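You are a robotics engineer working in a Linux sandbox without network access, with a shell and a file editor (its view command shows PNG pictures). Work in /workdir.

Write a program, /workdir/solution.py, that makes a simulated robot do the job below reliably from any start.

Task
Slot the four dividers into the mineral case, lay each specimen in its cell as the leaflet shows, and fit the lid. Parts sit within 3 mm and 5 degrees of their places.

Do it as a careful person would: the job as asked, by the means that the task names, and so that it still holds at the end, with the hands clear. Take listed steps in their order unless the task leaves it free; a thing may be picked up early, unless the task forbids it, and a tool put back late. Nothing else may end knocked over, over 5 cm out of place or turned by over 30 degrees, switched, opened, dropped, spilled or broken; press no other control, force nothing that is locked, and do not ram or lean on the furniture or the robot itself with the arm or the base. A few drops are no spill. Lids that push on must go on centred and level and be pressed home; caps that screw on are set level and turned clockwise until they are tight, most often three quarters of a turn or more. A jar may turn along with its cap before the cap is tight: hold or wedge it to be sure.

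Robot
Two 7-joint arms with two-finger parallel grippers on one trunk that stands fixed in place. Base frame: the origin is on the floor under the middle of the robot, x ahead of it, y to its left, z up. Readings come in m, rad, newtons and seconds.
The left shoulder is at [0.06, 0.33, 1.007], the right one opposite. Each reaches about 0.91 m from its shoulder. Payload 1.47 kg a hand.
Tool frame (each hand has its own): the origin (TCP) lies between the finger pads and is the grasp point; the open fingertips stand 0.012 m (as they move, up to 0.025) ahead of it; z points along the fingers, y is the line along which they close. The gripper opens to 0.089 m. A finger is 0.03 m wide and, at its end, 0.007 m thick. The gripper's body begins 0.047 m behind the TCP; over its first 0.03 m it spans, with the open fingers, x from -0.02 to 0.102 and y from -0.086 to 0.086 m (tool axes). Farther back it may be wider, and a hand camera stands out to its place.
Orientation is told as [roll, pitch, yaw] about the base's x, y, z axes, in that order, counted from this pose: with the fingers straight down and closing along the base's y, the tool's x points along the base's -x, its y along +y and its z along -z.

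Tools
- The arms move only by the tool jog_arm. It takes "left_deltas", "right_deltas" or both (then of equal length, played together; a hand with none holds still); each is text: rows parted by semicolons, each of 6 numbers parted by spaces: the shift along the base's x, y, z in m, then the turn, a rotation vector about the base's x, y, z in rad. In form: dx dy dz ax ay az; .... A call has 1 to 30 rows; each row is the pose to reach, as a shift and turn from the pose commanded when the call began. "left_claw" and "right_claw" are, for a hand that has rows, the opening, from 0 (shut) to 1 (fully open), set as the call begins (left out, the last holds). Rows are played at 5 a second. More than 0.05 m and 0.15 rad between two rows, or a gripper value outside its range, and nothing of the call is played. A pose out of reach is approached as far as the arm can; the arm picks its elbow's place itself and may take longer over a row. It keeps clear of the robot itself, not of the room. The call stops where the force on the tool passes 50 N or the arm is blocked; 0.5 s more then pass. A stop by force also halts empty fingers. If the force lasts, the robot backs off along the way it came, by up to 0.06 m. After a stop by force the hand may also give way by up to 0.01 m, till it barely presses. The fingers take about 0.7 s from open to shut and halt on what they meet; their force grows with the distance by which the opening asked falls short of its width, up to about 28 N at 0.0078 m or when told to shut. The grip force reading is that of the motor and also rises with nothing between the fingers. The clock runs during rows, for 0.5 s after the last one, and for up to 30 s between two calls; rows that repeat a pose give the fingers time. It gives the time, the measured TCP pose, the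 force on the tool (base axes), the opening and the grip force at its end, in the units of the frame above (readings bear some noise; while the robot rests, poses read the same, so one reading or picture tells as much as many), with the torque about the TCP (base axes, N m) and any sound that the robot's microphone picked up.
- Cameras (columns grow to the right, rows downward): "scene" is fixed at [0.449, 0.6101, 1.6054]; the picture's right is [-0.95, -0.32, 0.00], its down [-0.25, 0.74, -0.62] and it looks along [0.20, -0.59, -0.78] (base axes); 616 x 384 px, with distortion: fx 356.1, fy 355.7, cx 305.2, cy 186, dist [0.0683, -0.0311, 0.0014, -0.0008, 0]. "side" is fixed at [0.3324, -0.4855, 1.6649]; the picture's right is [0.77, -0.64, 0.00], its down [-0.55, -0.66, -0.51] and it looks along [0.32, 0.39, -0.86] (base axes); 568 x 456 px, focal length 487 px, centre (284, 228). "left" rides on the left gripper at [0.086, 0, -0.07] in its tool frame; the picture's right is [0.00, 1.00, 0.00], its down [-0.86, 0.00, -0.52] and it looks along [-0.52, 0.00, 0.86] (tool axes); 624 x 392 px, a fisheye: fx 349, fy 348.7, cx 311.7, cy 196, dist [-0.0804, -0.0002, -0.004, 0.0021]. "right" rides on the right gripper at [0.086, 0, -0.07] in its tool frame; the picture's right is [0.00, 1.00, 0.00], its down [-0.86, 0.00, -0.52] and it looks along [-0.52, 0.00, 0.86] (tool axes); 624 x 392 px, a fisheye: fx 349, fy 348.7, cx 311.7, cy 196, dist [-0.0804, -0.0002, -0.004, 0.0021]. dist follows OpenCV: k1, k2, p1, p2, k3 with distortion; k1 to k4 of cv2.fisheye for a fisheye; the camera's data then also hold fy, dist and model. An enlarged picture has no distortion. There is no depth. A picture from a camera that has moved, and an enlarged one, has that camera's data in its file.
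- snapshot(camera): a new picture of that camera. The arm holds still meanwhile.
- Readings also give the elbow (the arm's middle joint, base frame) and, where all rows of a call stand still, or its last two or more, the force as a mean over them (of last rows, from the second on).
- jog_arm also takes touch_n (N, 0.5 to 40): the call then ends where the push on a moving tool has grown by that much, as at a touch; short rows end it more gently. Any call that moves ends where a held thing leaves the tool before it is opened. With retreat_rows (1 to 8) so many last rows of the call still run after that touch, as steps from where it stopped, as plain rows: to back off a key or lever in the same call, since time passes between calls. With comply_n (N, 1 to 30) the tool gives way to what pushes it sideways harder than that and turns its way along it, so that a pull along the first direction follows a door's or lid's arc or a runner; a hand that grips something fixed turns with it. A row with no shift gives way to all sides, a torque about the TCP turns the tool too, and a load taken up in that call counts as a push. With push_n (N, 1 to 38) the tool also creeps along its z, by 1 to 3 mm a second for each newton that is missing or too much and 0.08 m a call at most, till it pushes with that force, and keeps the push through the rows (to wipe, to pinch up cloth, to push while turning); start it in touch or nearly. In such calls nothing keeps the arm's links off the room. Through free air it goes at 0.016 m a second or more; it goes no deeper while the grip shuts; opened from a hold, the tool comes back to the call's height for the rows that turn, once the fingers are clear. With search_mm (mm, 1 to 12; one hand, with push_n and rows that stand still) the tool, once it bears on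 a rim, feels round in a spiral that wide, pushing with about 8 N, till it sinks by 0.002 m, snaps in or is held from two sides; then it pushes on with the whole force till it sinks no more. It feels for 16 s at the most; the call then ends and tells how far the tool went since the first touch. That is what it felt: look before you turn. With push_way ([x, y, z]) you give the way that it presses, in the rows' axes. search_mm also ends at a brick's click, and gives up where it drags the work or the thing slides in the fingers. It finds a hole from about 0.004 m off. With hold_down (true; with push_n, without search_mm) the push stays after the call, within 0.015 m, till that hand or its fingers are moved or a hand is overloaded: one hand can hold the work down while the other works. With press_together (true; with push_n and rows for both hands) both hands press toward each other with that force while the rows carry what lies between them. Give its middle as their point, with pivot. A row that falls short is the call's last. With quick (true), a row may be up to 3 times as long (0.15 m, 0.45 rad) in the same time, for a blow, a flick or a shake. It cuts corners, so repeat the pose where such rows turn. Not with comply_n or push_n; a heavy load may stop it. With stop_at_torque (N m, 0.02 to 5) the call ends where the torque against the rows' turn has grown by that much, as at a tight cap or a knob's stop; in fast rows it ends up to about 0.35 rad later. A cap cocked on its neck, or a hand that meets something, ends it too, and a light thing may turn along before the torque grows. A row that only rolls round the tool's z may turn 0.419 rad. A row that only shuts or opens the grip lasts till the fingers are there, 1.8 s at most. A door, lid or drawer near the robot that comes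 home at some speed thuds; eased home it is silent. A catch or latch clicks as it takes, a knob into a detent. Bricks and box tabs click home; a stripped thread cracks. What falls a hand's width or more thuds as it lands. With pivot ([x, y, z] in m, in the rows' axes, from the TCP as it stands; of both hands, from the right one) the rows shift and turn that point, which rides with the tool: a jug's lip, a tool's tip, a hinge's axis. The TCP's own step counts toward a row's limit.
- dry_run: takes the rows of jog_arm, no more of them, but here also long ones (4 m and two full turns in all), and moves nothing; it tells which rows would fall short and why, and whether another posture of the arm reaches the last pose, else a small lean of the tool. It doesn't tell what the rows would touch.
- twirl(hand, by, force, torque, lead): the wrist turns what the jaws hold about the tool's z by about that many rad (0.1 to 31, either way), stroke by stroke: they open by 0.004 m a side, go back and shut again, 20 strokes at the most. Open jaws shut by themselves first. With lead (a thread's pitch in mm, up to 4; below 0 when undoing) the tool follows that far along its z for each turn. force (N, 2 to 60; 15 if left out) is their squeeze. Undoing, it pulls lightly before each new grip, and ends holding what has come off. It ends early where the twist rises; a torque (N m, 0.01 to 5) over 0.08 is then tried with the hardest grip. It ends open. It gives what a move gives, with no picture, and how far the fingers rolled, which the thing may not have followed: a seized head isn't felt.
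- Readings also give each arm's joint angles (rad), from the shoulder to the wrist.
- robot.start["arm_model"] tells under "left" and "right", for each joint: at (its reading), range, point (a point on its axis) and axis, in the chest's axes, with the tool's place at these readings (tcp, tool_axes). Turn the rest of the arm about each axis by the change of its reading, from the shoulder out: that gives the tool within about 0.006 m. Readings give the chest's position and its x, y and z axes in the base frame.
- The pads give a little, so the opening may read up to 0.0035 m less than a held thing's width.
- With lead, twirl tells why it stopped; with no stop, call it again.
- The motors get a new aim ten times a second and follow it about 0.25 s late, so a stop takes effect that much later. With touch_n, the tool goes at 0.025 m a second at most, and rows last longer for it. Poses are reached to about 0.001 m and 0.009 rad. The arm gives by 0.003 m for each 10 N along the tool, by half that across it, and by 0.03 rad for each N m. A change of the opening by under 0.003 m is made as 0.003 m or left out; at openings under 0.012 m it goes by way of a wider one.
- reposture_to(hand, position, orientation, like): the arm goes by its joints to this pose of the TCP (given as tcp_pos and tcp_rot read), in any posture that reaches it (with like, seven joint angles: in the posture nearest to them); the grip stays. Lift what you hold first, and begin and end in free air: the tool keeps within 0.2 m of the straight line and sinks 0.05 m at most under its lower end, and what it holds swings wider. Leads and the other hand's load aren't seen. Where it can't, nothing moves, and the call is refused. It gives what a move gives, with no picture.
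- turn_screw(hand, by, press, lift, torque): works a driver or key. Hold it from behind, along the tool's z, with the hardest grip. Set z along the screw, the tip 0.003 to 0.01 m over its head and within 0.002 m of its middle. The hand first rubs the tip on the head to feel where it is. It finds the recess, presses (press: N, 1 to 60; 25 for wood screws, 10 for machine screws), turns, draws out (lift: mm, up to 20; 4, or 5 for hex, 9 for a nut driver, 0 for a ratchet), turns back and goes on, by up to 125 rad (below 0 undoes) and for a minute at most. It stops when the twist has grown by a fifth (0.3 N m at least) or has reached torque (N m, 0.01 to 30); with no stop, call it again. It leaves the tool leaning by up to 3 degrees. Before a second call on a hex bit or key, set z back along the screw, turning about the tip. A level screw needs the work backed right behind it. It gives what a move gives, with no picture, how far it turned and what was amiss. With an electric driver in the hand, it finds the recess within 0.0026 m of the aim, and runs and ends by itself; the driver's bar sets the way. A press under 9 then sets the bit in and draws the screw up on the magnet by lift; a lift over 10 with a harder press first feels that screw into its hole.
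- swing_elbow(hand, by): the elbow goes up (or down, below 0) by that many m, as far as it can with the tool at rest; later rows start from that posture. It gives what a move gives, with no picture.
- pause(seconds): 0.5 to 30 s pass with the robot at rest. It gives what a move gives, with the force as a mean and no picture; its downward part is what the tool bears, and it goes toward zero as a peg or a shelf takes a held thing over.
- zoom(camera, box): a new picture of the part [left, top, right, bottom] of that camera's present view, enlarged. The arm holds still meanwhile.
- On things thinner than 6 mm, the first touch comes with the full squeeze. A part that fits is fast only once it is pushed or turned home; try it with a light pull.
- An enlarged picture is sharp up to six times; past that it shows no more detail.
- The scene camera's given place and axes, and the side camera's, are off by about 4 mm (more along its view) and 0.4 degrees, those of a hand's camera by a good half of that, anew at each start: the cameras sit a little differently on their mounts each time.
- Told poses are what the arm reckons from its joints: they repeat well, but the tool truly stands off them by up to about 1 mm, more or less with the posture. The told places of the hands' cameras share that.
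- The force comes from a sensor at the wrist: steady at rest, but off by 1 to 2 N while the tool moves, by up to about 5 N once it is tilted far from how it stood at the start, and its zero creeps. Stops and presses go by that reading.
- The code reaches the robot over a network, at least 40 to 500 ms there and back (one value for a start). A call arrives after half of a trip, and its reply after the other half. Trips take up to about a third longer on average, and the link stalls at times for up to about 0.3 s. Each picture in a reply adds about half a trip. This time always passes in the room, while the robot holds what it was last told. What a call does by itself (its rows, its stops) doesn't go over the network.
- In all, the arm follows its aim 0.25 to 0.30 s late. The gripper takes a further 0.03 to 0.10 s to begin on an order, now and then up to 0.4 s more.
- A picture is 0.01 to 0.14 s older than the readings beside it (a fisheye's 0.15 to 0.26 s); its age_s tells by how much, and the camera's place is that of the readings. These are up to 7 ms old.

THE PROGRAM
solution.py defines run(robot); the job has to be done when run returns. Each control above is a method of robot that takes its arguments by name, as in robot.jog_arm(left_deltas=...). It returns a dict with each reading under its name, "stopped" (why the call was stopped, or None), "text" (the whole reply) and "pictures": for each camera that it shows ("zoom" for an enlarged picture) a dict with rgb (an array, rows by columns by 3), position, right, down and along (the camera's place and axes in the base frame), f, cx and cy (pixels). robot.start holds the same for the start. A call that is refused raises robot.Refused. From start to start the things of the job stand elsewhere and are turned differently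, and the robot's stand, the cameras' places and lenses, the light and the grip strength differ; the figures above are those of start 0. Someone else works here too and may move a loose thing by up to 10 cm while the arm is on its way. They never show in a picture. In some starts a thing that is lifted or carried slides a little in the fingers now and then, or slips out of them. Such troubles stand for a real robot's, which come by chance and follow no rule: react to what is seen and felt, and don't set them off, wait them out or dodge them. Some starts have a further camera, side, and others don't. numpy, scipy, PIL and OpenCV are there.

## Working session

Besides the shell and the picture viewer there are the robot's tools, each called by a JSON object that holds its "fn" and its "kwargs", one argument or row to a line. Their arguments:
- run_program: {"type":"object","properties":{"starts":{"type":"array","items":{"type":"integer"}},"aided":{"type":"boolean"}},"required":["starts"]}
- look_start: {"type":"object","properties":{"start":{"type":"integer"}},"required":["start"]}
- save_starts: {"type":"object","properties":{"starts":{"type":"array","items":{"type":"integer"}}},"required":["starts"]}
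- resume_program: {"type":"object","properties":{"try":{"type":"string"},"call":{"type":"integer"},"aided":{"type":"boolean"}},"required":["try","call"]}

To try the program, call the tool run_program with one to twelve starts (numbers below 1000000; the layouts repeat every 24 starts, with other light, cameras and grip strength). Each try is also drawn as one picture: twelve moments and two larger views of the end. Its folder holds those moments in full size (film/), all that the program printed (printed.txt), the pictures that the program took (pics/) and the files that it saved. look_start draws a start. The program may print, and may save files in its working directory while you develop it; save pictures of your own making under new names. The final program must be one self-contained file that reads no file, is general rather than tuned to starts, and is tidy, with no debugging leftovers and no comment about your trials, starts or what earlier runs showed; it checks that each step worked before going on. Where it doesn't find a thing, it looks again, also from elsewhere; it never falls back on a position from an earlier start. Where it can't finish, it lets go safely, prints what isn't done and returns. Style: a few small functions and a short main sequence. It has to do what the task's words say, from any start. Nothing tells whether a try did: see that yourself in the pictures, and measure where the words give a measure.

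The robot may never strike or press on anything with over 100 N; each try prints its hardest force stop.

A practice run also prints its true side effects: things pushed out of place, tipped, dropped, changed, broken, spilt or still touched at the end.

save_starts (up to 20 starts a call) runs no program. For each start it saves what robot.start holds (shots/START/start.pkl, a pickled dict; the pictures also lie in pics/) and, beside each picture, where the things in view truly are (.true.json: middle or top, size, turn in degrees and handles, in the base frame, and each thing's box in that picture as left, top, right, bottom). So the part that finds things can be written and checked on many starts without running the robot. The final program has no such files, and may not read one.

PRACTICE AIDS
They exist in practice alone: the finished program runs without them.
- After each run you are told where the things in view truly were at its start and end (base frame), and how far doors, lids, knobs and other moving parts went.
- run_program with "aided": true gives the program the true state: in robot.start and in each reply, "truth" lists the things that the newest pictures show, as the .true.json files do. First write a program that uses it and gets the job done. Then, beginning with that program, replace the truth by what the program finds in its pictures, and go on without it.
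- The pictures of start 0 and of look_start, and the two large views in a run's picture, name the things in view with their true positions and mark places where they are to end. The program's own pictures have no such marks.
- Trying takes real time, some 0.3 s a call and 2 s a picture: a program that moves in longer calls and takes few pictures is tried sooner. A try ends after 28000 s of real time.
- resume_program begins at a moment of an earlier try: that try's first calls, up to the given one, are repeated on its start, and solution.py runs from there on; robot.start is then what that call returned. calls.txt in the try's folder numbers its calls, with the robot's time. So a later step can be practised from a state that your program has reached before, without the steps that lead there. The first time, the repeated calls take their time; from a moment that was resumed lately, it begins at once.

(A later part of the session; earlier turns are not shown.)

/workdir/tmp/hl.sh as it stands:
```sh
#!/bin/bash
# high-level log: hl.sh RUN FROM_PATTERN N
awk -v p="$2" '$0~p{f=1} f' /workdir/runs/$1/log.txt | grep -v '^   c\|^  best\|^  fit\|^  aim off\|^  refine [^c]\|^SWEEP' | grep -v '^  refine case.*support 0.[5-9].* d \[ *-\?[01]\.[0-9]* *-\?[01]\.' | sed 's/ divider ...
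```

{"fn": "run_program", "kwargs": {
  "starts": [28,29,30,31,32,33,34,64],
  "aided": true
}}

```text
start 28: the program ran to its end; ended at 3578 s after 1200 calls; force stops 0; side effects: minerals amethyst on the floor; picture: runs/024_start28/film.png
truly, at the start (base frame, m): mineral case middle [0.674, 0.055, 0.767], turned -90.0 degrees; long divider middle [0.55, 0.32, 0.76], turned -90.0 degrees; short divider middle [0.77, -0.21, 0.76], turned -90.0 degrees; long divider middle [0.59, 0.32, 0.76], turned -90.0 degrees; short divider middle [0.81, -0.21, 0.76], turned -90.0 degrees; jasper specimen middle [0.566, -0.303, 0.759], turned 80.0 degrees; malachite specimen middle [0.665, -0.281, 0.759], turned 93.0 degrees; quartz specimen middle [0.701, -0.209, 0.759], turned -107.0 degrees; sodalite specimen middle [0.736, -0.346, 0.755], turned -137.0 degrees; sulphur specimen middle [0.632, -0.135, 0.759], turned -113.0 degrees; amethyst specimen middle [0.666, -0.345, 0.756], turned -124.0 degrees; rhodonite specimen middle [0.563, -0.21, 0.759], turned -104.0 degrees; obsidian specimen middle [0.701, -0.136, 0.759], turned -66.0 degrees; calcite specimen middle [0.724, -0.277, 0.759], turned 127.0 degrees; glazed case lid middle [0.74, 0.417, 0.764], turned 90.0 degrees; blue craft board middle [0.685, 0.055, 0.748], turned -90.0 degrees
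truly, at the end (base frame, m): mineral case middle [0.677, 0.062, 0.767], turned -92.0 degrees; long divider middle [0.647, 0.063, 0.768], turned -92.0 degrees; short divider middle [0.676, 0.028, 0.768], turned 178.0 degrees; long divider middle [0.708, 0.061, 0.768], turned -92.0 degrees; short divider middle [0.679, 0.096, 0.768], turned 178.0 degrees; jasper specimen middle [0.744, 0.127, 0.767], turned -91.0 degrees; malachite specimen middle [0.741, 0.06, 0.767], turned -92.0 degrees; quartz specimen middle [0.739, -0.008, 0.767], turned -91.0 degrees; sodalite specimen middle [0.683, 0.129, 0.767], turned -92.0 degrees; sulphur specimen middle [0.681, 0.062, 0.767], turned -91.0 degrees; amethyst specimen middle [0.483, -0.218, 0.011], turned -142.0 degrees; rhodonite specimen middle [0.562, -0.21, 0.759], turned -104.0 degrees; obsidian specimen middle [0.701, -0.137, 0.759], turned -89.0 degrees; calcite specimen middle [0.699, -0.28, 0.759], turned 113.0 degrees; glazed case lid middle [0.74, 0.417, 0.764], turned 90.0 degrees
plan {'right short divider': [0.05], 'jasper': [0.67], 'amethyst': [0.66], 'lid': [0.17]} {'right short divider': [0.011, 0.047, -0.032], 'take amethyst': [-0.003, -0.041, 0.033]}
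Not in place: amethyst, rhodonite, obsidian, calcite, lid

start 29: the program ran to its end; ended at 2764 s after 920 calls; force stops 0; side effects: none; picture: runs/024_start29/film.png
truly, at the start (base frame, m): mineral case middle [0.674, 0.055, 0.767], turned -90.0 degrees; long divider middle [0.55, 0.32, 0.76], turned -90.0 degrees; short divider middle [0.77, -0.21, 0.76], turned -90.0 degrees; long divider middle [0.59, 0.32, 0.76], turned -90.0 degrees; short divider middle [0.81, -0.21, 0.76], turned -90.0 degrees; jasper specimen middle [0.659, -0.312, 0.759], turned 31.0 degrees; malachite specimen middle [0.726, -0.278, 0.759], turned 24.0 degrees; quartz specimen middle [0.644, -0.227, 0.759], turned 65.0 degrees; sodalite specimen middle [0.708, -0.139, 0.759], turned -104.0 degrees; sulphur specimen middle [0.632, -0.136, 0.759], turned -113.0 degrees; amethyst specimen middle [0.563, -0.283, 0.759], turned -102.0 degrees; rhodonite specimen middle [0.556, -0.149, 0.759], turned 118.0 degrees; obsidian specimen middle [0.707, -0.209, 0.759], turned -123.0 degrees; calcite specimen middle [0.568, -0.35, 0.754], turned -44.0 degrees; glazed case lid middle [0.73, 0.325, 0.764], turned -90.0 degrees; blue craft board middle [0.685, 0.055, 0.748], turned -90.0 degrees
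truly, at the end (base frame, m): mineral case middle [0.676, 0.055, 0.767], turned -90.0 degrees; long divider middle [0.647, 0.055, 0.768], turned -90.0 degrees; short divider middle [0.677, 0.09, 0.768], turned 180.0 degrees; long divider middle [0.707, 0.055, 0.768], turned -90.0 degrees; short divider middle [0.677, 0.021, 0.768], turned 180.0 degrees; jasper specimen middle [0.741, 0.123, 0.767], turned -90.0 degrees; malachite specimen middle [0.74, 0.055, 0.767], turned -90.0 degrees; quartz specimen middle [0.739, -0.013, 0.767], turned -90.0 degrees; sodalite specimen middle [0.68, 0.123, 0.767], turned -90.0 degrees; sulphur specimen middle [0.679, 0.055, 0.767], turned -89.0 degrees; amethyst specimen middle [0.679, -0.012, 0.767], turned -92.0 degrees; rhodonite specimen middle [0.62, 0.124, 0.767], turned -91.0 degrees; obsidian specimen middle [0.619, 0.056, 0.767], turned -91.0 degrees; calcite specimen middle [0.62, -0.012, 0.767], turned -91.0 degrees; glazed case lid middle [0.677, 0.056, 0.797], turned -90.0 degrees
plan {'far long divider': [0.85], 'amethyst': [0.65], 'rhodonite': [0.73], 'lid': [0.81]} {'near long divider': [-0.017, 0.005, -0.086], 'take left short divider': [-0.016, -0.016, 0.031]}
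The case is fitted, filled and closed.

start 30: the program ran to its end; ended at 1296 s after 362 calls; force stops 0; side effects: none; picture: runs/024_start30/film.png
truly, at the start (base frame, m): mineral case middle [0.674, 0.055, 0.767], turned -90.0 degrees; long divider middle [0.55, 0.32, 0.76], turned -90.0 degrees; short divider middle [0.77, -0.21, 0.76], turned -90.0 degrees; long divider middle [0.59, 0.32, 0.76], turned -90.0 degrees; short divider middle [0.81, -0.21, 0.76], turned -90.0 degrees; jasper specimen middle [0.674, -0.281, 0.759], turned 104.0 degrees; malachite specimen middle [0.671, -0.356, 0.753], turned 176.0 degrees; quartz specimen middle [0.765, -0.348, 0.755], turned 116.0 degrees; sodalite specimen middle [0.622, -0.354, 0.751], turned 52.0 degrees; sulphur specimen middle [0.632, -0.135, 0.759], turned -113.0 degrees; amethyst specimen middle [0.563, -0.282, 0.759], turned -102.0 degrees; rhodonite specimen middle [0.556, -0.139, 0.759], turned -138.0 degrees; obsidian specimen middle [0.701, -0.136, 0.759], turned -66.0 degrees; calcite specimen middle [0.571, -0.203, 0.759], turned -24.0 degrees; glazed case lid middle [0.73, 0.325, 0.764], turned -90.0 degrees; blue craft board middle [0.685, 0.055, 0.748], turned -90.0 degrees
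truly, at the end (base frame, m): mineral case middle [0.673, 0.055, 0.767], turned -90.0 degrees; long divider middle [0.644, 0.055, 0.768], turned -90.0 degrees; short divider middle [0.767, -0.211, 0.76], turned -90.0 degrees; long divider middle [0.704, 0.055, 0.768], turned -90.0 degrees; short divider middle [0.856, -0.214, 0.745], turned -91.0 degrees; jasper specimen middle [0.671, -0.282, 0.759], turned 104.0 degrees; malachite specimen middle [0.671, -0.356, 0.753], turned 176.0 degrees; quartz specimen middle [0.762, -0.35, 0.755], turned 123.0 degrees; sodalite specimen middle [0.622, -0.354, 0.751], turned 52.0 degrees; sulphur specimen middle [0.629, -0.136, 0.759], turned -113.0 degrees; amethyst specimen middle [0.56, -0.282, 0.759], turned -102.0 degrees; rhodonite specimen middle [0.554, -0.139, 0.759], turned -138.0 degrees; obsidian specimen middle [0.698, -0.137, 0.759], turned -67.0 degrees; calcite specimen middle [0.568, -0.203, 0.759], turned -25.0 degrees; glazed case lid middle [0.729, 0.324, 0.764], turned -90.0 degrees
plan {'left short divider': [0.43], 'malachite': [0.81], 'obsidian': [0.67]} {'far long divider': [0.009, -0.006, 0.123], 'take sulphur': [-0.006, -0.044, 0.035]}
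Not in place: left short divider, right short divider, jasper, malachite, quartz, sodalite, sulphur, amethyst, rhodonite, obsidian, calcite, lid

start 31: the program ran to its end; ended at 2990 s after 800 calls; force stops 0; side effects: none; picture: runs/024_start31/film.png
truly, at the start (base frame, m): mineral case middle [0.675, -0.045, 0.767], turned -90.0 degrees; long divider middle [0.55, 0.22, 0.76], turned -90.0 degrees; short divider middle [0.77, -0.31, 0.76], turned -90.0 degrees; long divider middle [0.59, 0.22, 0.76], turned -90.0 degrees; short divider middle [0.81, -0.31, 0.76], turned -90.0 degrees; jasper specimen middle [0.716, -0.398, 0.759], turned -115.0 degrees; malachite specimen middle [0.564, -0.235, 0.759], turned -63.0 degrees; quartz specimen middle [0.701, -0.31, 0.759], turned -107.0 degrees; sodalite specimen middle [0.782, -0.445, 0.756], turned 29.0 degrees; sulphur specimen middle [0.724, -0.24, 0.759], turned 164.0 degrees; amethyst specimen middle [0.572, -0.412, 0.759], turned 172.0 degrees; rhodonite specimen middle [0.563, -0.31, 0.759], turned -104.0 degrees; obsidian specimen middle [0.641, -0.454, 0.751], turned 84.0 degrees; calcite specimen middle [0.667, -0.369, 0.759], turned 94.0 degrees; glazed case lid middle [0.754, 0.28, 0.764], turned 8.0 degrees; blue craft board middle [0.685, -0.045, 0.748], turned -90.0 degrees
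truly, at the end (base frame, m): mineral case middle [0.675, -0.044, 0.767], turned -90.0 degrees; long divider middle [0.706, -0.044, 0.768], turned -90.0 degrees; short divider middle [0.676, -0.078, 0.768], turned -180.0 degrees; long divider middle [0.646, -0.044, 0.768], turned -90.0 degrees; short divider middle [0.676, -0.01, 0.768], turned -180.0 degrees; jasper specimen middle [0.739, 0.025, 0.767], turned -90.0 degrees; malachite specimen middle [0.738, -0.043, 0.767], turned -90.0 degrees; quartz specimen middle [0.738, -0.112, 0.767], turned -90.0 degrees; sodalite specimen middle [0.679, 0.025, 0.767], turned -90.0 degrees; sulphur specimen middle [0.679, -0.044, 0.767], turned -89.0 degrees; amethyst specimen middle [0.68, -0.112, 0.767], turned -90.0 degrees; rhodonite specimen middle [0.619, 0.024, 0.767], turned -90.0 degrees; obsidian specimen middle [0.618, -0.044, 0.767], turned -90.0 degrees; calcite specimen middle [0.626, -0.1, 0.765], turned 157.0 degrees; glazed case lid middle [0.754, 0.279, 0.764], turned 8.0 degrees
plan {'right short divider': [0.63], 'malachite': [0.84], 'calcite': [0.89]} {'quartz': [0.011, -0.025, 0.147], 'take lid': [0.013, -0.041, -0.137]}
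Not in place: calcite, lid

start 32: the program ran to its end; ended at 1388 s after 373 calls; force stops 0; side effects: none; picture: runs/024_start32/film.png
truly, at the start (base frame, m): mineral case middle [0.674, 0.005, 0.767], turned -90.0 degrees; long divider middle [0.55, 0.27, 0.76], turned -90.0 degrees; short divider middle [0.77, -0.26, 0.76], turned -90.0 degrees; long divider middle [0.59, 0.27, 0.76], turned -90.0 degrees; short divider middle [0.81, -0.26, 0.76], turned -90.0 degrees; jasper specimen middle [0.564, -0.395, 0.756], turned 114.0 degrees; malachite specimen middle [0.676, -0.403, 0.751], turned -38.0 degrees; quartz specimen middle [0.787, -0.397, 0.754], turned 171.0 degrees; sodalite specimen middle [0.726, -0.272, 0.759], turned -158.0 degrees; sulphur specimen middle [0.563, -0.195, 0.759], turned -142.0 degrees; amethyst specimen middle [0.732, -0.219, 0.759], turned -172.0 degrees; rhodonite specimen middle [0.563, -0.26, 0.759], turned -104.0 degrees; obsidian specimen middle [0.676, -0.19, 0.759], turned 119.0 degrees; calcite specimen middle [0.71, -0.341, 0.759], turned 159.0 degrees; glazed case lid middle [0.735, 0.343, 0.764], turned -171.0 degrees; blue craft board middle [0.685, 0.005, 0.748], turned -90.0 degrees
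truly, at the end (base frame, m): mineral case middle [0.67, -0.092, 0.767], turned -111.0 degrees; long divider middle [0.55, 0.27, 0.76], turned -90.0 degrees; short divider middle [0.77, -0.26, 0.76], turned -90.0 degrees; long divider middle [0.638, -0.001, 0.789], turned 179.0 degrees; short divider middle [0.81, -0.26, 0.76], turned -90.0 degrees; jasper specimen middle [0.564, -0.395, 0.756], turned 114.0 degrees; malachite specimen middle [0.676, -0.403, 0.751], turned -38.0 degrees; quartz specimen middle [0.787, -0.397, 0.754], turned 172.0 degrees; sodalite specimen middle [0.726, -0.274, 0.759], turned -156.0 degrees; sulphur specimen middle [0.563, -0.195, 0.759], turned -142.0 degrees; amethyst specimen middle [0.72, -0.246, 0.759], turned -157.0 degrees; rhodonite specimen middle [0.563, -0.26, 0.759], turned -104.0 degrees; obsidian specimen middle [0.66, -0.221, 0.759], turned 150.0 degrees; calcite specimen middle [0.71, -0.341, 0.759], turned 159.0 degrees; glazed case lid middle [0.738, 0.259, 0.764], turned -122.0 degrees
plan {'left short divider': [0.86], 'sodalite': [0.96], 'malachite': [0.88], 'lid': [0.84]} {'lid': [0.002, -0.055, -0.019], 'take far long divider': [-0.006, -0.008, 0.032]}
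Not in place: far long divider, near long divider, left short divider, right short divider, jasper, malachite, quartz, sodalite, sulphur, amethyst, rhodonite, obsidian, calcite, lid

start 33: the program ran to its end; ended at 2204 s after 704 calls; force stops 0; side effects: none; picture: runs/024_start33/film.png
truly, at the start (base frame, m): mineral case middle [0.674, 0.055, 0.767], turned -90.0 degrees; long divider middle [0.55, 0.32, 0.76], turned -90.0 degrees; short divider middle [0.77, -0.21, 0.76], turned -90.0 degrees; long divider middle [0.59, 0.32, 0.76], turned -90.0 degrees; short divider middle [0.81, -0.21, 0.76], turned -90.0 degrees; jasper specimen middle [0.569, -0.209, 0.759], turned 154.0 degrees; malachite specimen middle [0.564, -0.135, 0.759], turned -63.0 degrees; quartz specimen middle [0.692, -0.199, 0.759], turned -84.0 degrees; sodalite specimen middle [0.701, -0.283, 0.759], turned -113.0 degrees; sulphur specimen middle [0.668, -0.137, 0.759], turned -69.0 degrees; amethyst specimen middle [0.717, -0.353, 0.751], turned 33.0 degrees; rhodonite specimen middle [0.58, -0.266, 0.759], turned 103.0 degrees; obsidian specimen middle [0.622, -0.345, 0.756], turned 19.0 degrees; calcite specimen middle [0.63, -0.277, 0.759], turned -90.0 degrees; glazed case lid middle [0.73, 0.325, 0.764], turned -90.0 degrees
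truly, at the end (base frame, m): mineral case middle [0.673, 0.055, 0.767], turned -90.0 degrees; long divider middle [0.703, 0.055, 0.768], turned -90.0 degrees; short divider middle [0.673, 0.089, 0.768], turned 180.0 degrees; long divider middle [0.643, 0.055, 0.768], turned -90.0 degrees; short divider middle [0.673, 0.021, 0.768], turned 180.0 degrees; jasper specimen middle [0.736, 0.122, 0.767], turned -89.0 degrees; malachite specimen middle [0.736, 0.055, 0.767], turned -90.0 degrees; quartz specimen middle [0.736, -0.014, 0.767], turned -91.0 degrees; sodalite specimen middle [0.568, -0.127, 0.757], turned -96.0 degrees; sulphur specimen middle [0.665, -0.137, 0.759], turned -69.0 degrees; amethyst specimen middle [0.717, -0.353, 0.751], turned 33.0 degrees; rhodonite specimen middle [0.576, -0.266, 0.759], turned 103.0 degrees; obsidian specimen middle [0.622, -0.346, 0.755], turned 19.0 degrees; calcite specimen middle [0.627, -0.277, 0.759], turned -91.0 degrees; glazed case lid middle [0.729, 0.324, 0.764], turned -90.0 degrees
plan {'near long divider': [0.76], 'sodalite': [0.79], 'obsidian': [0.78]} {'malachite': [-0.015, -0.036, -0.057], 'take lid': [-0.004, -0.033, 0.006]}
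Not in place: sodalite, sulphur, amethyst, rhodonite, obsidian, calcite, lid

start 34: the program ran to its end; ended at 1859 s after 426 calls; force stops 0; side effects: none; picture: runs/024_start34/film.png
truly, at the start (base frame, m): mineral case middle [0.674, 0.005, 0.767], turned -90.0 degrees; long divider middle [0.55, 0.27, 0.76], turned -90.0 degrees; short divider middle [0.77, -0.26, 0.76], turned -90.0 degrees; long divider middle [0.59, 0.27, 0.76], turned -90.0 degrees; short divider middle [0.81, -0.26, 0.76], turned -90.0 degrees; jasper specimen middle [0.636, -0.403, 0.751], turned 3.0 degrees; malachite specimen middle [0.647, -0.324, 0.759], turned -79.0 degrees; quartz specimen middle [0.726, -0.31, 0.759], turned -97.0 degrees; sodalite specimen middle [0.721, -0.399, 0.754], turned 131.0 degrees; sulphur specimen middle [0.691, -0.237, 0.759], turned 4.0 degrees; amethyst specimen middle [0.56, -0.403, 0.752], turned 121.0 degrees; rhodonite specimen middle [0.563, -0.26, 0.759], turned -104.0 degrees; obsidian specimen middle [0.701, -0.186, 0.759], turned -66.0 degrees; calcite specimen middle [0.632, -0.26, 0.759], turned -107.0 degrees; glazed case lid middle [0.728, 0.331, 0.764], turned -173.0 degrees; blue craft board middle [0.685, 0.005, 0.748], turned -90.0 degrees
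truly, at the end (base frame, m): mineral case middle [0.673, 0.005, 0.767], turned -90.0 degrees; long divider middle [0.643, 0.005, 0.768], turned 90.0 degrees; short divider middle [0.748, -0.266, 0.75], turned -90.0 degrees; long divider middle [0.703, 0.005, 0.768], turned -90.0 degrees; short divider middle [0.673, 0.039, 0.768], turned -180.0 degrees; jasper specimen middle [0.636, -0.403, 0.751], turned 3.0 degrees; malachite specimen middle [0.644, -0.324, 0.759], turned -79.0 degrees; quartz specimen middle [0.723, -0.311, 0.759], turned -97.0 degrees; sodalite specimen middle [0.721, -0.4, 0.754], turned 134.0 degrees; sulphur specimen middle [0.689, -0.237, 0.759], turned 4.0 degrees; amethyst specimen middle [0.559, -0.404, 0.751], turned 126.0 degrees; rhodonite specimen middle [0.561, -0.26, 0.759], turned -104.0 degrees; obsidian specimen middle [0.699, -0.186, 0.759], turned -67.0 degrees; calcite specimen middle [0.63, -0.26, 0.759], turned -107.0 degrees; glazed case lid middle [0.727, 0.331, 0.764], turned -173.0 degrees
plan {'near long divider': [0.68], 'sodalite': [0.61], 'obsidian': [0.9]} {'far long divider': [0.007, -0.027, -0.081], 'take far long divider': [-0.015, -0.024, -0.064]}
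Not in place: right short divider, jasper, malachite, quartz, sodalite, sulphur, amethyst, rhodonite, obsidian, calcite, lid

start 64: the program ran to its end; ended at 1143 s after 321 calls; force stops 0; side effects: none; picture: runs/024_start64/film.png
truly, at the start (base frame, m): mineral case middle [0.725, -0.145, 0.767], turned -90.0 degrees; long divider middle [0.6, 0.12, 0.76], turned -90.0 degrees; short divider middle [0.82, -0.41, 0.76], turned -90.0 degrees; long divider middle [0.64, 0.12, 0.76], turned -90.0 degrees; short divider middle [0.86, -0.41, 0.76], turned -90.0 degrees; jasper specimen middle [0.719, -0.558, 0.751], turned -95.0 degrees; malachite specimen middle [0.614, -0.335, 0.759], turned -63.0 degrees; quartz specimen middle [0.631, -0.546, 0.755], turned -13.0 degrees; sodalite specimen middle [0.786, -0.545, 0.755], turned -99.0 degrees; sulphur specimen middle [0.679, -0.357, 0.759], turned 128.0 degrees; amethyst specimen middle [0.624, -0.48, 0.759], turned -75.0 degrees; rhodonite specimen middle [0.613, -0.41, 0.759], turned -104.0 degrees; obsidian specimen middle [0.689, -0.459, 0.759], turned -171.0 degrees; calcite specimen middle [0.749, -0.48, 0.759], turned 37.0 degrees; glazed case lid middle [0.813, 0.195, 0.764], turned 105.0 degrees; blue craft board middle [0.735, -0.145, 0.748], turned -90.0 degrees
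truly, at the end (base frame, m): mineral case middle [0.72, -0.146, 0.767], turned -91.0 degrees; long divider middle [0.691, -0.146, 0.768], turned -91.0 degrees; short divider middle [0.812, -0.411, 0.76], turned -91.0 degrees; long divider middle [0.751, -0.146, 0.768], turned -91.0 degrees; short divider middle [0.819, -0.324, 0.774], turned -59.0 degrees; jasper specimen middle [0.719, -0.558, 0.751], turned -95.0 degrees; malachite specimen middle [0.607, -0.334, 0.759], turned -63.0 degrees; quartz specimen middle [0.628, -0.545, 0.754], turned 2.0 degrees; sodalite specimen middle [0.785, -0.546, 0.756], turned -98.0 degrees; sulphur specimen middle [0.672, -0.357, 0.759], turned 128.0 degrees; amethyst specimen middle [0.616, -0.48, 0.759], turned -76.0 degrees; rhodonite specimen middle [0.606, -0.409, 0.759], turned -104.0 degrees; obsidian specimen middle [0.681, -0.459, 0.759], turned -172.0 degrees; calcite specimen middle [0.742, -0.481, 0.759], turned 37.0 degrees; glazed case lid middle [0.812, 0.194, 0.764], turned 104.0 degrees
plan {'left short divider': [0.29], 'sulphur': [0.8], 'rhodonite': [0.99]} {'sulphur': [0.002, 0.009, 0.058], 'take amethyst': [0.019, 0.013, 0.122]}
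Not in place: left short divider, right short divider, jasper, malachite, quartz, sodalite, sulphur, amethyst, rhodonite, obsidian, calcite, lid
```

```bash
cd /workdir; tmp/hl.sh 024_start32 "^SURVEY" 70 | cut -c1-200
```

```text
SURVEY case [0.676 0.004]; lid [0.736 0.342]; far long [0.592 0.268]; near long divider [0.55 0.268]; left short divider [0.814 -0.26 ]; right short divider [0.772 -0.262
CALIB right True [-0.6 2.2 -2.5] [-1. 1.9 -0.9] case [675.8 4.7 748. ] yaw 0.0 tilt 0.0
CALIB left True [-0.2 3.5 -1.5] [1.5 -0.2 -1.8] case [674.5 4.9 748. ] yaw -0.0 tilt 0.0
MEASURE far long True [588.8 269.5 759.4] yaw -90.0 tilt 0.6 TRUE [0.59, 0.27, 0.76] yaw 0.0 tilt 0
ROUTE far long left seat cost 0.6 w 4.0+15.7 take [-1.57 -0.01 -0.19] hold [-1.57 -0. -0.2 ]
SHIFT far long [-0.006 -0.008 0.032]
 feel 3N left 0.2
TAKE far long True width 4.0 (4.0)
SIGHT far long True [702.7 6. 815.1] yaw -90.1 tilt 0.2 TRUE [0.703, 0.013, 0.814] yaw 0.0 tilt 0
 feel 2N left 34.2
 feel 2N left 34.1
 feel 2N left 33.1
 feel 2N left 33.1
 feel 2N left 32.2
 feel 2N left 31.9
 refine case [674.3 4.4 747.8] yaw 0.3 tilt 0.0 support 1.00 d [1.1 -0.5 -0.2] [0. 0. 0.]
SIGHT far long True [703.7 3.4 815.1] yaw -89.6 tilt 1.2 TRUE [0.704, 0.012, 0.815] yaw 0.0 tilt 1
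 feel 2N left 32.9
 feel 2N left 32.9
 feel 2N left 32.3
 feel 2N left 32.2
 feel 2N left 32.3
 feel 2N left 32.0
SIGHT far long True [703.5 6.3 814.8] yaw -89.6 tilt 1.2 TRUE [0.704, 0.013, 0.814] yaw 0.0 tilt 1
 feel 2N left 34.9
 feel 2N left 34.8
 feel 2N left 32.7
 feel 2N left 32.0
 feel 2N left 32.4
 feel 2N left 32.4
SIGHT far long True [703.3 7. 815. ] yaw -90.2 tilt 1.1 TRUE [0.704, 0.011, 0.814] yaw 0.0 tilt 1
 feel 2N left 34.6
 feel 2N left 34.3
 feel 2N left 33.4
 feel 2N left 33.1
 feel 2N left 33.3
 feel 2N left 33.2
 feel 2N left 14.0
 feel 2N left 13.8
 aim None
 aim None
 aim None
 feel 2N left 38.9
PUTDOWN
CARRY far long off [-256.7 -119.5 1.4] mm [-0.5 0.1 1.7] deg
MEASURE far long True [583.6 265. 764.2] yaw -87.8 tilt 2.8 TRUE [0.585, 0.266, 0.765] yaw 2.0 tilt 3
ROUTE far long left seat cost 112.1 w 4.0+16.0 take [-1.53 0.01 -0.54] hold [-1.57 0. -0.59]
 feel 2N left 7.3
RAKE far long [603.6 285. 764.2] yaw -87.8 tilt 2.8
MEASURE far long True [584.7 265.9 764.3] yaw -88.7 tilt 2.8 TRUE [0.586, 0.267, 0.765] yaw 1.0 tilt 3
ROUTE far long left seat cost 110.1 w 4.0+6.2 take [-1.54 0. -0.55] hold [-1.57 0. -0.6 ]
 feel 2N left 6.5
RAKE far long [604.7 281.9 764.3] yaw -88.7 tilt 2.8
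MEASURE far long True [586. 267.1 759.2] yaw -89.8 tilt 0.6 TRUE [0.587, 0.268, 0.76] yaw 0.0 tilt 0
ROUTE far long left seat cost 119.0 w 4.0+13.3 take [-1.55 -0.05 -0.6 ] hold [-1.57 0. -0.6 ]
 feel 2N left 3.4
RAKE far long [606. 267.1 759.2] yaw -89.8 tilt 0.6
MEASURE far long True [585.8 267.3 759.2] yaw -89.8 tilt 0.6 TRUE [0.587, 0.268, 0.76] yaw 0.0 tilt 0
ROUTE far long left seat cost 118.7 w 4.0+15.8 take [-1.55 -0.03 -0.6 ] hold [-1.57 0. -0.6 ]
 feel 2N left 3.3
RAKE far long [605.8 267.3 759.2] yaw -89.8 tilt 0.6
MEASURE far long True [586.1 267. 759.5] yaw -89.8 tilt 0.6 TRUE [0.587, 0.268, 0.76] yaw 0.0 tilt 0
ROUTE far long left seat cost 118.3 w 4.0+13.6 take [-1.56 -0.02 -0.6 ] hold [-1.57 0. -0.6 ]
 feel 2N left 3.5
RAKE far long [606.1 267. 759.5] yaw -89.8 tilt 0.6
MEASURE far long True [588.3 267.2 759.3] yaw -90.0 tilt 0.6 TRUE [0.59, 0.268, 0.76] yaw 0.0 tilt 0
ROUTE far long left seat cost 118.0 w 4.0+15.3 take [-1.56 -0.04 -0.6 ] hold [-1.57 0. -0.6 ]
 feel 2N left 3.0
RAKE far long [606.3 267.2 759.3] yaw -90.0 tilt 0.6
MEASURE far long True [588.4 267.7 760. ] yaw -90.0 tilt 0.7 TRUE [0.59, 0.268, 0.76] yaw 0.0 tilt 0
```

View /workdir/runs/024_start32/film.png

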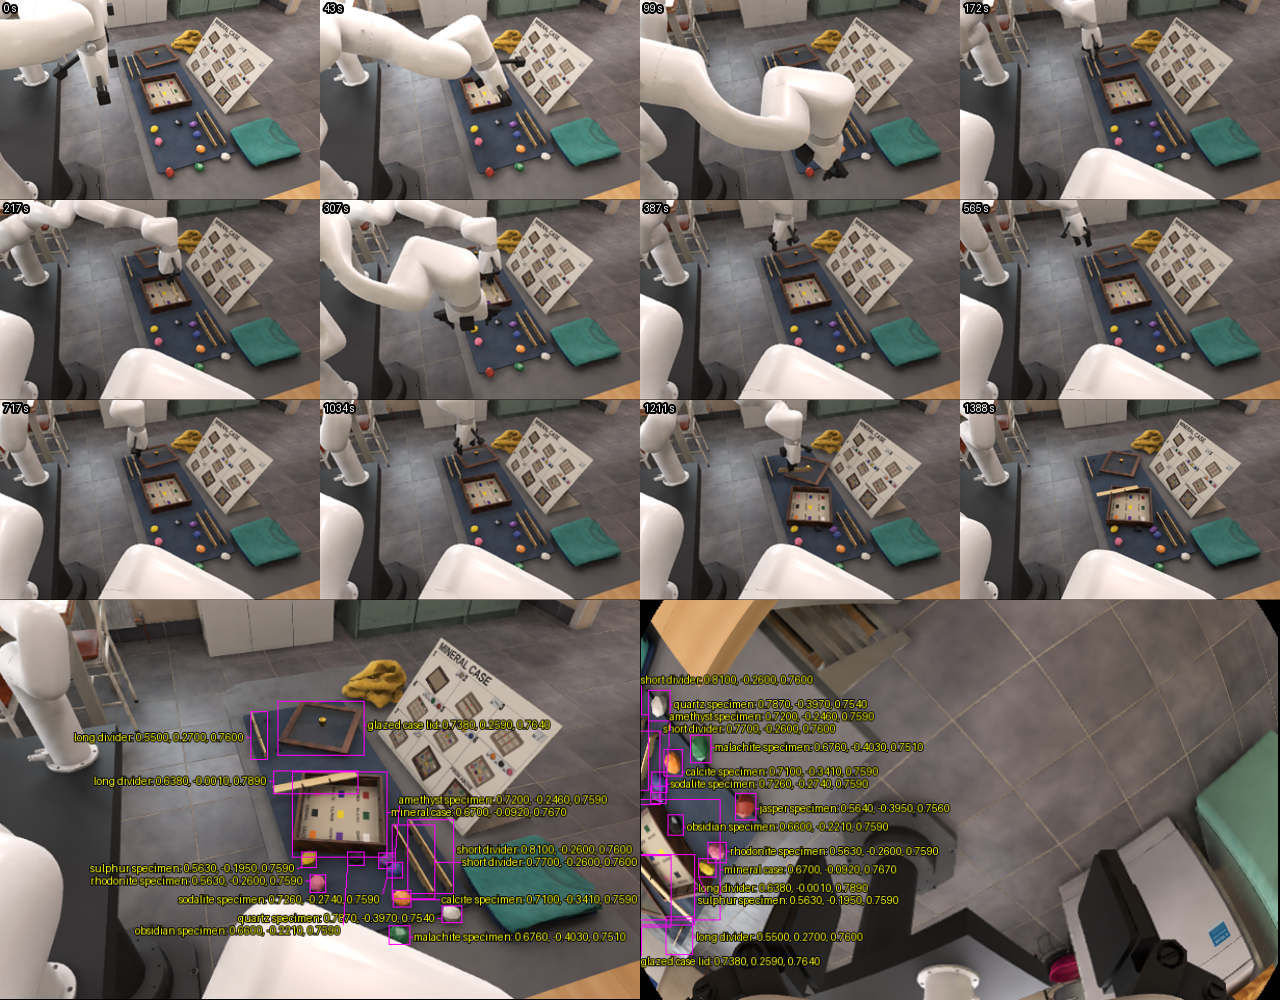

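```bash
cd /workdir && tmp/hl.sh 024_start32 "^SURVEY" 170 | tail -n +71 | grep -v '^ feel 2N left [23]\.' | cut -c1-200 | tail -50; grep -n "aim None" -B6 runs/024_start32/log.txt | head -30 | cut -c1-260
```

```text
ROUTE far long left seat cost 115.9 w 4.0+12.5 take [-1.56 -0.02 -0.6 ] hold [-1.57 0. -0.6 ]
RAKE far long [608.4 267.7 760. ] yaw -90.0 tilt 0.7
MEASURE far long True [588.8 267.3 759.2] yaw -90.0 tilt 0.6 TRUE [0.59, 0.268, 0.76] yaw 0.0 tilt 0
ROUTE far long left seat cost 118.9 w 4.0+13.9 take [-1.56 -0.04 -0.6 ] hold [-1.57 0. -0.6 ]
RAKE far long [606.8 267.3 759.2] yaw -90.0 tilt 0.6
MEASURE far long True [588.4 267.4 758.8] yaw -90.0 tilt 0.6 TRUE [0.59, 0.268, 0.76] yaw 0.0 tilt 0
ROUTE far long left seat cost 121.1 w 4.0+15.0 take [-1.57 0. -0.6 ] hold [-1.57 0. -0.6 ]
 feel 2N left 4.1
RAKE far long [606.4 267.4 758.8] yaw -90.0 tilt 0.6
MEASURE far long True [589.6 267.3 759.3] yaw -90.0 tilt 7.3 TRUE [0.591, 0.268, 0.76] yaw 0.0 tilt 7
ROUTE far long left seat cost 118.0 w 4.0+11.3 take [-1.52 -0.14 -0.6 ] hold [-1.57 0. -0.6 ]
RAKE far long [609.6 255.3 759.3] yaw -90.0 tilt 7.3
MEASURE far long True [589.5 267.6 759. ] yaw -90.0 tilt 7.3 TRUE [0.591, 0.268, 0.76] yaw 0.0 tilt 7
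ROUTE far long left seat cost 118.5 w 4.0+11.0 take [-1.52 -0.14 -0.6 ] hold [-1.57 0. -0.6 ]
RAKE far long [609.5 259.6 759. ] yaw -90.0 tilt 7.3
MEASURE far long True [588.8 267.1 759.2] yaw -90.0 tilt 0.5 TRUE [0.59, 0.267, 0.76] yaw 0.0 tilt 0
ROUTE far long left seat cost 118.6 w 4.0+14.8 take [-1.56 -0.04 -0.6 ] hold [-1.57 0. -0.6 ]
RAKE far long [606.8 267.1 759.2] yaw -90.0 tilt 0.5
MEASURE far long True [588. 266.9 759.6] yaw -90.0 tilt 0.7 TRUE [0.59, 0.267, 0.76] yaw 0.0 tilt 0
ROUTE far long left seat cost 118.9 w 4.0+13.4 take [-1.57 -0.02 -0.6 ] hold [-1.57 0. -0.6 ]
RAKE far long [608. 266.9 759.6] yaw -90.0 tilt 0.7
MEASURE far long True [589.7 244.9 759. ] yaw -90.0 tilt 7.3 TRUE [0.591, 0.267, 0.76] yaw 0.0 tilt 7
ROUTE far long left seat cost 4.4 w 4.0+11.6 take [1.53 -0.11 0.6 ] hold [-1.57 0. -0.6 ]
 feel 3N left 0.2
TAKE far long True width 4.0 (4.0)
 refine case [673.3 4.7 748. ] yaw 0.2 tilt 0.0 support 0.02 d [0. -0.3 -0. ] [0. -0. 0.]
SIGHT far long False [703.2 4.4 814.9] yaw 90.1 tilt 0.1 TRUE [0.705, -0.014, 0.83] yaw 180.0 tilt 19
 feel 2N left 26.7
 feel 2N left 26.5
 aim None
 feel 2N left 54.3
PUTDOWN
CARRY far long off [-239.7 -112.5 13.8] mm [-7.4 0. -0.2] deg
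MEASURE far long True [602.1 268.4 758.5] yaw -101.5 tilt 82.3 TRUE [0.603, 0.269, 0.759] yaw -8.0 tilt 81
MEASURE case False [673.3 5. 748. ] yaw 0.2 tilt 0.0 TRUE [0.67, -0.092, 0.767] yaw -21.0 tilt 0
MEASURE case True [671.6 -92.7 748. ] yaw -21.2 tilt 0.0 TRUE [0.67, -0.092, 0.767] yaw -21.0 tilt 0
ROUTE far long left REST [0.637 0. 0.87 ] cost 6.7 w 24.0+15.7 take [1.44 0.12 -0.13] hold [-0.01 -0.04 -0.79]
 feel 3N left 0.4
TAKE far long True width 24.1 (24.0)
CARRY far long off [-74.1 -95.9 101.4] mm [-39.6 26.9 -64.9] deg
INSTALL far long False call 368 t 1360
 aim None
 aim None
 aim None
 feel 2N left 63.2
PUTDOWN
>> Not in place: far long, near long divider, left short divider, right short divider, jasper, malachite, quartz, sodalite, sulphur, amethyst, rhodonite, obsidian, calcit
195-  feel 2N left 14.0 (0s)
196-  aim off [0. 0. 0.] gap 0.5 (1s)
197-   c132 t359 l 4 [0.5828 0.2647 0.8322] [-1.54 -0.   -0.27] err [0.4 0.3 0.6] [ 1. -1.  1.] F [-0.1, 0.4, -0.2] w 0.004 26.5 q [ 0.3  0.4 -0.3  2.   0.5  0.8 -1.8]   
198-   c133 t360 l 2 [0.5828 0.2647 0.8202] [-1.54 -0.   -0.27] err [ 0.2 -0.  -0.2] [ 1. -1.  1.] F [-0.1, 0.4, 0.0] w 0.004 25.5 q [ 0.3  0.4 -0.3  2.   0.5  0.8 -1.9]   
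199-   c134 t367 l 39 [0.5828 0.2647 0.7734] [-1.54 -0.   -0.27] err [-0.  -0.2 13.8] [-1. -1.  2.] F [-0.3, 0.3, 1.0] w 0.004 26.0 q [ 0.3  0.5 -0.2  2.   0.6  0.8 -1.9] {'touch_n': 2.0} SHORT ["stopped in row 29 (left hand): the force on the tool changed by 
200-  feel 2N left 13.8 (0s)
201:  aim None (1s)
202:  aim None (1s)
203:  aim None (1s)
--
447-  feel 2N left 26.7 (0s)
448-  aim off [-0. -0. -0.] gap 0.6 (2s)
449-   c321 t1225 l 4 [0.5922 0.2189 0.8353] [ 1.53 -0.11  0.6 ] err [-0. -0. -0.] [-2.  1.  0.] F [0.2, 0.0, -0.5] w 0.004 26.1 q [ 0.3  0.7  0.1  1.5 -0.6  1.4  2.2]   
450-   c322 t1226 l 2 [0.5922 0.2189 0.8233] [ 1.53 -0.11  0.6 ] err [ 0.1 -0.   0.4] [-2.  1.  0.] F [0.3, 0.0, -0.1] w 0.004 26.3 q [ 0.3  0.7  0.1  1.5 -0.6  1.4  2.2]   
451-   c323 t1231 l 40 [0.5922 0.2189 0.776 ] [ 1.53 -0.11  0.6 ] err [ 0.6 -0.4 26.5] [-2.  1.  0.] F [0.6, -0.2, 0.2] w 0.004 25.9 q [ 0.3  0.7  0.1  1.5 -0.6  1.3  2.2] {'touch_n': 2.0} SHORT ["stopped in row 20 (left hand): the force on the tool changed by
452-  feel 2N left 26.5 (0s)
453:  aim None (1s)
--
508-  feel 3N left 0.4 (0s)
509-   c366 t1352 l 2 [0.5918 0.2128 0.7837] [ 1.44  0.12 -0.13] err [ 0.5 -0.1  1.5] [ 1. -6. -0.] F [0.8, -0.1, 2.7] w 0.0241 27.6 q [ 0.3  0.4 -0.1  2.1  0.3  0.5  1.4]   
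510-TAKE far long divider True width 24.1 (24.0) (0s)
511-   c368 t1360 l 32 [0.5786 0.015  0.885 ] [-0.01 -0.04 -0.79] err [-0.2  0.   0. ] [4. 2. 3.] F [-0.8, 0.4, 0.5] w 0.0241 27.8 q [ 0.   0.5  0.4  1.9  0.9  0.8 -0.3]   
512-CARRY far long divider off [-74.1 -95.9 101.4] mm [-39.6  26.9 -64.9] deg (0s)
513-INSTALL far long divider False call 368 t 1360 (293s)
514:  aim None (2s)
515:  aim None (2s)
516:  aim None (1s)
```

```bash
cd /workdir && tmp/hl.sh 024_start34 "^INSTALL left short" 60 | grep -v '^ feel 2N left [23]\.' | cut -c1-190; echo; echo ======; tmp/hl.sh 024_start30 "^INSTALL near long" 45 | cut -c1-190
```

```text
INSTALL left short True call 239 t 753
MEASURE right short True [768.7 -261.9 760.7] yaw -90.1 tilt 0.4 TRUE [0.768, -0.26, 0.76] yaw 0.0 tilt 0
ROUTE right short right seat cost 1.1 w 4.0+16.0 take [1.57 0.03 0.14] hold [-0. 0.14 -0. ]
 feel 3N left 0.6
TAKE right short True width 4.0 (4.0)
CARRY right short off [-92.1 225.2 0. ] mm [1.5 0.9 86.5] deg
MEASURE right short True [749.4 -266.6 754.5] yaw -90.1 tilt 109.7 TRUE [0.748, -0.265, 0.753] yaw 0.0 tilt 109
ROUTE right short right REST [0.635 0. 0.87 ] cost 126.2 w 24.0+5.4 take [1.57 0.25 -0. ] hold [0. -0. 0.79]
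 feel 2N left 5.6
RAKE right short [759.4 -266.6 754.5] yaw -90.1 tilt 109.7
MEASURE right short True [748.3 -266.6 750.7] yaw -90.0 tilt 90.6 TRUE [0.748, -0.265, 0.75] yaw 0.0 tilt 90
ROUTE right short right REST [0.635 0. 0.87 ] cost 125.0 w 24.0+15.0 take [1.57 0. 0.21] hold [-0.09 0.24 0.77]
 feel 2N left 7.6
RAKE right short [758.3 -266.6 750.7] yaw -90.0 tilt 90.6
MEASURE right short True [748.4 -266.9 750.3] yaw -90.1 tilt 90.5 TRUE [0.748, -0.265, 0.75] yaw 0.0 tilt 90
ROUTE right short right REST [0.635 0. 0.87 ] cost 124.8 w 24.0+16.0 take [1.57 0. 0. ] hold [0. -0. 0.79]
 feel 2N left 7.7
RAKE right short [758.4 -266.9 750.3] yaw -90.1 tilt 90.5
MEASURE right short True [748.6 -266.7 750.5] yaw -90.1 tilt 90.4 TRUE [0.748, -0.265, 0.75] yaw 0.0 tilt 90
ROUTE right short right REST [0.635 0. 0.87 ] cost 125.2 w 24.0+16.0 take [1.57 0. 0.19] hold [-0.08 0.22 0.77]
 feel 2N left 6.8
RAKE right short [758.6 -266.7 750.5] yaw -90.1 tilt 90.4
MEASURE right short True [748.7 -266.9 750.8] yaw -90.1 tilt 90.8 TRUE [0.748, -0.265, 0.75] yaw 0.0 tilt 90
ROUTE right short right REST [0.635 0. 0.87 ] cost 124.4 w 24.0+16.0 take [1.57 0. 0.21] hold [-0.09 0.23 0.77]
 feel 2N left 6.2
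RAKE right short [758.7 -266.9 750.8] yaw -90.1 tilt 90.8
MEASURE right short True [748.6 -267. 750.7] yaw -90.1 tilt 90.7 TRUE [0.748, -0.266, 0.75] yaw 0.0 tilt 90
ROUTE right short right REST [0.635 0. 0.87 ] cost 123.9 w 24.0+10.9 take [1.57 0. -0. ] hold [0. -0. 0.79]
 feel 2N left 7.8
RAKE right short [758.6 -267. 750.7] yaw -90.1 tilt 90.7
MEASURE right short True [748.6 -267. 750.4] yaw -90.1 tilt 90.6 TRUE [0.748, -0.266, 0.75] yaw 0.0 tilt 90
ROUTE right short right REST [0.635 0. 0.87 ] cost 124.7 w 24.0+12.2 take [1.57 -0. 0.01] hold [-0. 0.01 0.79]
 feel 2N left 6.8
RAKE right short [758.6 -267. 750.4] yaw -90.1 tilt 90.6
MEASURE right short True [748.7 -267.1 750.5] yaw -90.1 tilt 90.5 TRUE [0.748, -0.266, 0.75] yaw 0.0 tilt 90
ROUTE right short right REST [0.635 0. 0.87 ] cost 124.1 w 24.0+11.7 take [1.57 -0. 0. ] hold [-0. 0. 0.79]
 feel 2N left 7.1
RAKE right short [758.7 -267.1 750.5] yaw -90.1 tilt 90.5
MEASURE right short True [748.7 -267.2 750.5] yaw -90.1 tilt 90.6 TRUE [0.748, -0.266, 0.75] yaw 0.0 tilt 90
ROUTE right short right REST [0.635 0. 0.87 ] cost 125.5 w 24.0+16.0 take [1.57 0. 0.2 ] hold [-0.08 0.22 0.77]
 feel 2N left 7.5
RAKE right short [758.7 -267.2 750.5] yaw -90.1 tilt 90.6
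MEASURE right short True [748.7 -267.1 750.7] yaw -90.1 tilt 90.4 TRUE [0.748, -0.266, 0.75] yaw 0.0 tilt 90
ROUTE right short right REST [0.635 0. 0.87 ] cost 123.9 w 24.0+12.8 take [1.57 0. -0. ] hold [0. -0.01 0.79]
 feel 2N left 5.2
RAKE right short [758.7 -267.1 750.7] yaw -90.1 tilt 90.4
MEASURE right short True [748.5 -266.8 750.9] yaw -90.2 tilt 90.6 TRUE [0.748, -0.266, 0.75] yaw 0.0 tilt 90
ROUTE right short right REST [0.635 0. 0.87 ] cost 123.6 w 24.0+14.7 take [1.57 -0. 0.2 ] hold [-0.08 0.22 0.77]
 feel 2N left 7.6
RAKE right short [758.5 -266.8 750.9] yaw -90.2 tilt 90.6
MEASURE right short True [748.5 -267.2 750.6] yaw -90.1 tilt 90.5 TRUE [0.748, -0.266, 0.75] yaw 0.0 tilt 90
ROUTE right short right REST [0.635 0. 0.87 ] cost 123.7 w 24.0+15.7 take [1.57 -0. 0. ] hold [-0. 0. 0.79]
 feel 2N left 8.0
RAKE right short [758.5 -267.2 750.6] yaw -90.1 tilt 90.5
MEASURE right short True [748.5 -267.5 750.6] yaw -90.1 tilt 90.6 TRUE [0.748, -0.266, 0.75] yaw 0.0 tilt 90
ROUTE right short right REST [0.635 0. 0.87 ] cost 123.2 w 24.0+15.9 take [1.57 0. -0. ] hold [0. -0. 0.79]
 feel 2N left 6.7
RAKE right short [758.5 -267.5 750.6] yaw -90.1 tilt 90.6
MEASURE right short True [748.8 -267.4 750.8] yaw -90.1 tilt 90.8 TRUE [0.748, -0.266, 0.75] yaw 0.0 tilt 90
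ROUTE right short right REST [0.635 0. 0.87 ] cost 123.0 w 24.0+13.0 take [1.57 0. -0. ] hold [0. -0. 0.79]

======
INSTALL near long True call 151 t 502
MEASURE left short True [810. -209.6 760.6] yaw -89.9 tilt 0.2 TRUE [0.81, -0.21, 0.76] yaw 0.0 tilt 0
ROUTE left short right seat cost 3.2 w 4.0+16.0 take [1.59 0.17 0.25] hold [0. 0.25 0. ]
 feel 3N left 0.3
TAKE left short True width 3.9 (4.0)
DROP left short 0.4344616191209772 [803.8 -198.6 768.5] yaw -92.9 tilt 9.8
CARRY left short off [-127.8 289. 0. ] mm [8. 7.2 86.7] deg
MEASURE left short True [824.5 -213.4 752.9] yaw -90.2 tilt 78.0 TRUE [0.825, -0.214, 0.754] yaw 0.0 tilt 68
ROUTE left short right REST [0.637 0. 0.87 ] cost 1095.7 w 24.0+16.0 take [1.57 -0.12 0. ] hold [-0. 0. 0.79]
 feel 2N left 0.7
RAKE left short [824.5 -213.4 752.9] yaw -90.2 tilt 78.0
MEASURE left short True [828.2 -213.2 750.7] yaw -90.1 tilt 90.2 TRUE [0.828, -0.214, 0.75] yaw 0.0 tilt 90
ROUTE left short right REST [0.637 0. 0.87 ] cost 1038.2 w 24.0+15.2 take [1.57 0.09 -0. ] hold [0. -0. 0.79]
 feel 2N left 1.8
RAKE left short [848.2 -213.2 750.7] yaw -90.1 tilt 90.2
MEASURE left short True [846.4 -213.1 746.8] yaw -90.2 tilt 68.9 TRUE [0.847, -0.214, 0.747] yaw 0.0 tilt 59
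ROUTE left short right REST [0.637 0. 0.87 ] cost 1164.7 w 24.0+15.6 take [-1.57 -0.28 0. ] hold [3.14 0. 0.79]
 feel 2N left 7.1
RAKE left short [846.4 -213.1 746.8] yaw -90.2 tilt 68.9
MEASURE left short True [848.5 -213. 746. ] yaw -90.6 tilt 74.3 TRUE [0.849, -0.214, 0.747] yaw -1.0 tilt 65
ROUTE left short right REST [0.637 0. 0.87 ] cost 1138.7 w 24.0+16.0 take [-1.58 -0.18 0. ] hold [3.14 0. 0.79]
 feel 2N left 4.8
RAKE left short [848.5 -213. 746. ] yaw -90.6 tilt 74.3
MEASURE left short True [849.7 -213.5 745.6] yaw -90.9 tilt 77.0 TRUE [0.85, -0.214, 0.747] yaw -1.0 tilt 67
ROUTE left short right REST [0.637 0. 0.87 ] cost 1125.0 w 24.0+16.0 take [1.55 -0.14 -0. ] hold [-0. 0. 0.79]
 feel 2N left 3.8
RAKE left short [849.7 -213.5 745.6] yaw -90.9 tilt 77.0
MEASURE left short True [850.5 -213.1 745.6] yaw -91.1 tilt 78.3 TRUE [0.851, -0.214, 0.747] yaw -2.0 tilt 69
ROUTE left short right REST [0.637 0. 0.87 ] cost 1119.1 w 24.0+16.0 take [1.54 -0.11 0.01] hold [-0.01 0.02 0.79]
 feel 2N left 1.2
RAKE left short [850.5 -213.1 745.6] yaw -91.1 tilt 78.3
MEASURE left short True [852.4 -213.3 745.7] yaw -91.9 tilt 81.0 TRUE [0.853, -0.214, 0.747] yaw -3.0 tilt 71
ROUTE left short right REST [0.637 0. 0.87 ] cost 1106.0 w 24.0+16.0 take [1.52 -0.06 0.09] hold [-0.04 0.11 0.78]
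 feel 2N left 0.8
RAKE left short [850.4 -213.3 745.7] yaw -91.9 tilt 81.0
MEASURE left short True [852.6 -213.3 745.9] yaw -91.9 tilt 81.1 TRUE [0.853, -0.214, 0.747] yaw -3.0 tilt 71
ROUTE left short right REST [0.637 0. 0.87 ] cost 1105.5 w 24.0+16.0 take [1.52 -0.06 0.08] hold [-0.04 0.1 0.78]
 feel 2N left 4.6
RAKE left short [850.6 -213.3 745.9] yaw -91.9 tilt 81.1
MEASURE left short True [853.2 -213.1 745.8] yaw -92.2 tilt 82.2 TRUE [0.854, -0.214, 0.747] yaw -3.0 tilt 73
ROUTE left short right REST [0.637 0. 0.87 ] cost 1099.6 w 24.0+16.0 take [1.52 -0.04 0.12] hold [-0.05 0.14 0.78]
 feel 2N left 0.5
RAKE left short [849.2 -213.1 745.8] yaw -92.2 tilt 82.2
MEASURE left short True [853.4 -213.4 746. ] yaw -92.2 tilt 82.2 TRUE [0.854, -0.214, 0.746] yaw -3.0 tilt 72
ROUTE left short right REST [0.637 0. 0.87 ] cost 1100.1 w 24.0+15.3 take [-1.62 -0.04 0.1 ] hold [3.1 0.12 0.78]
```

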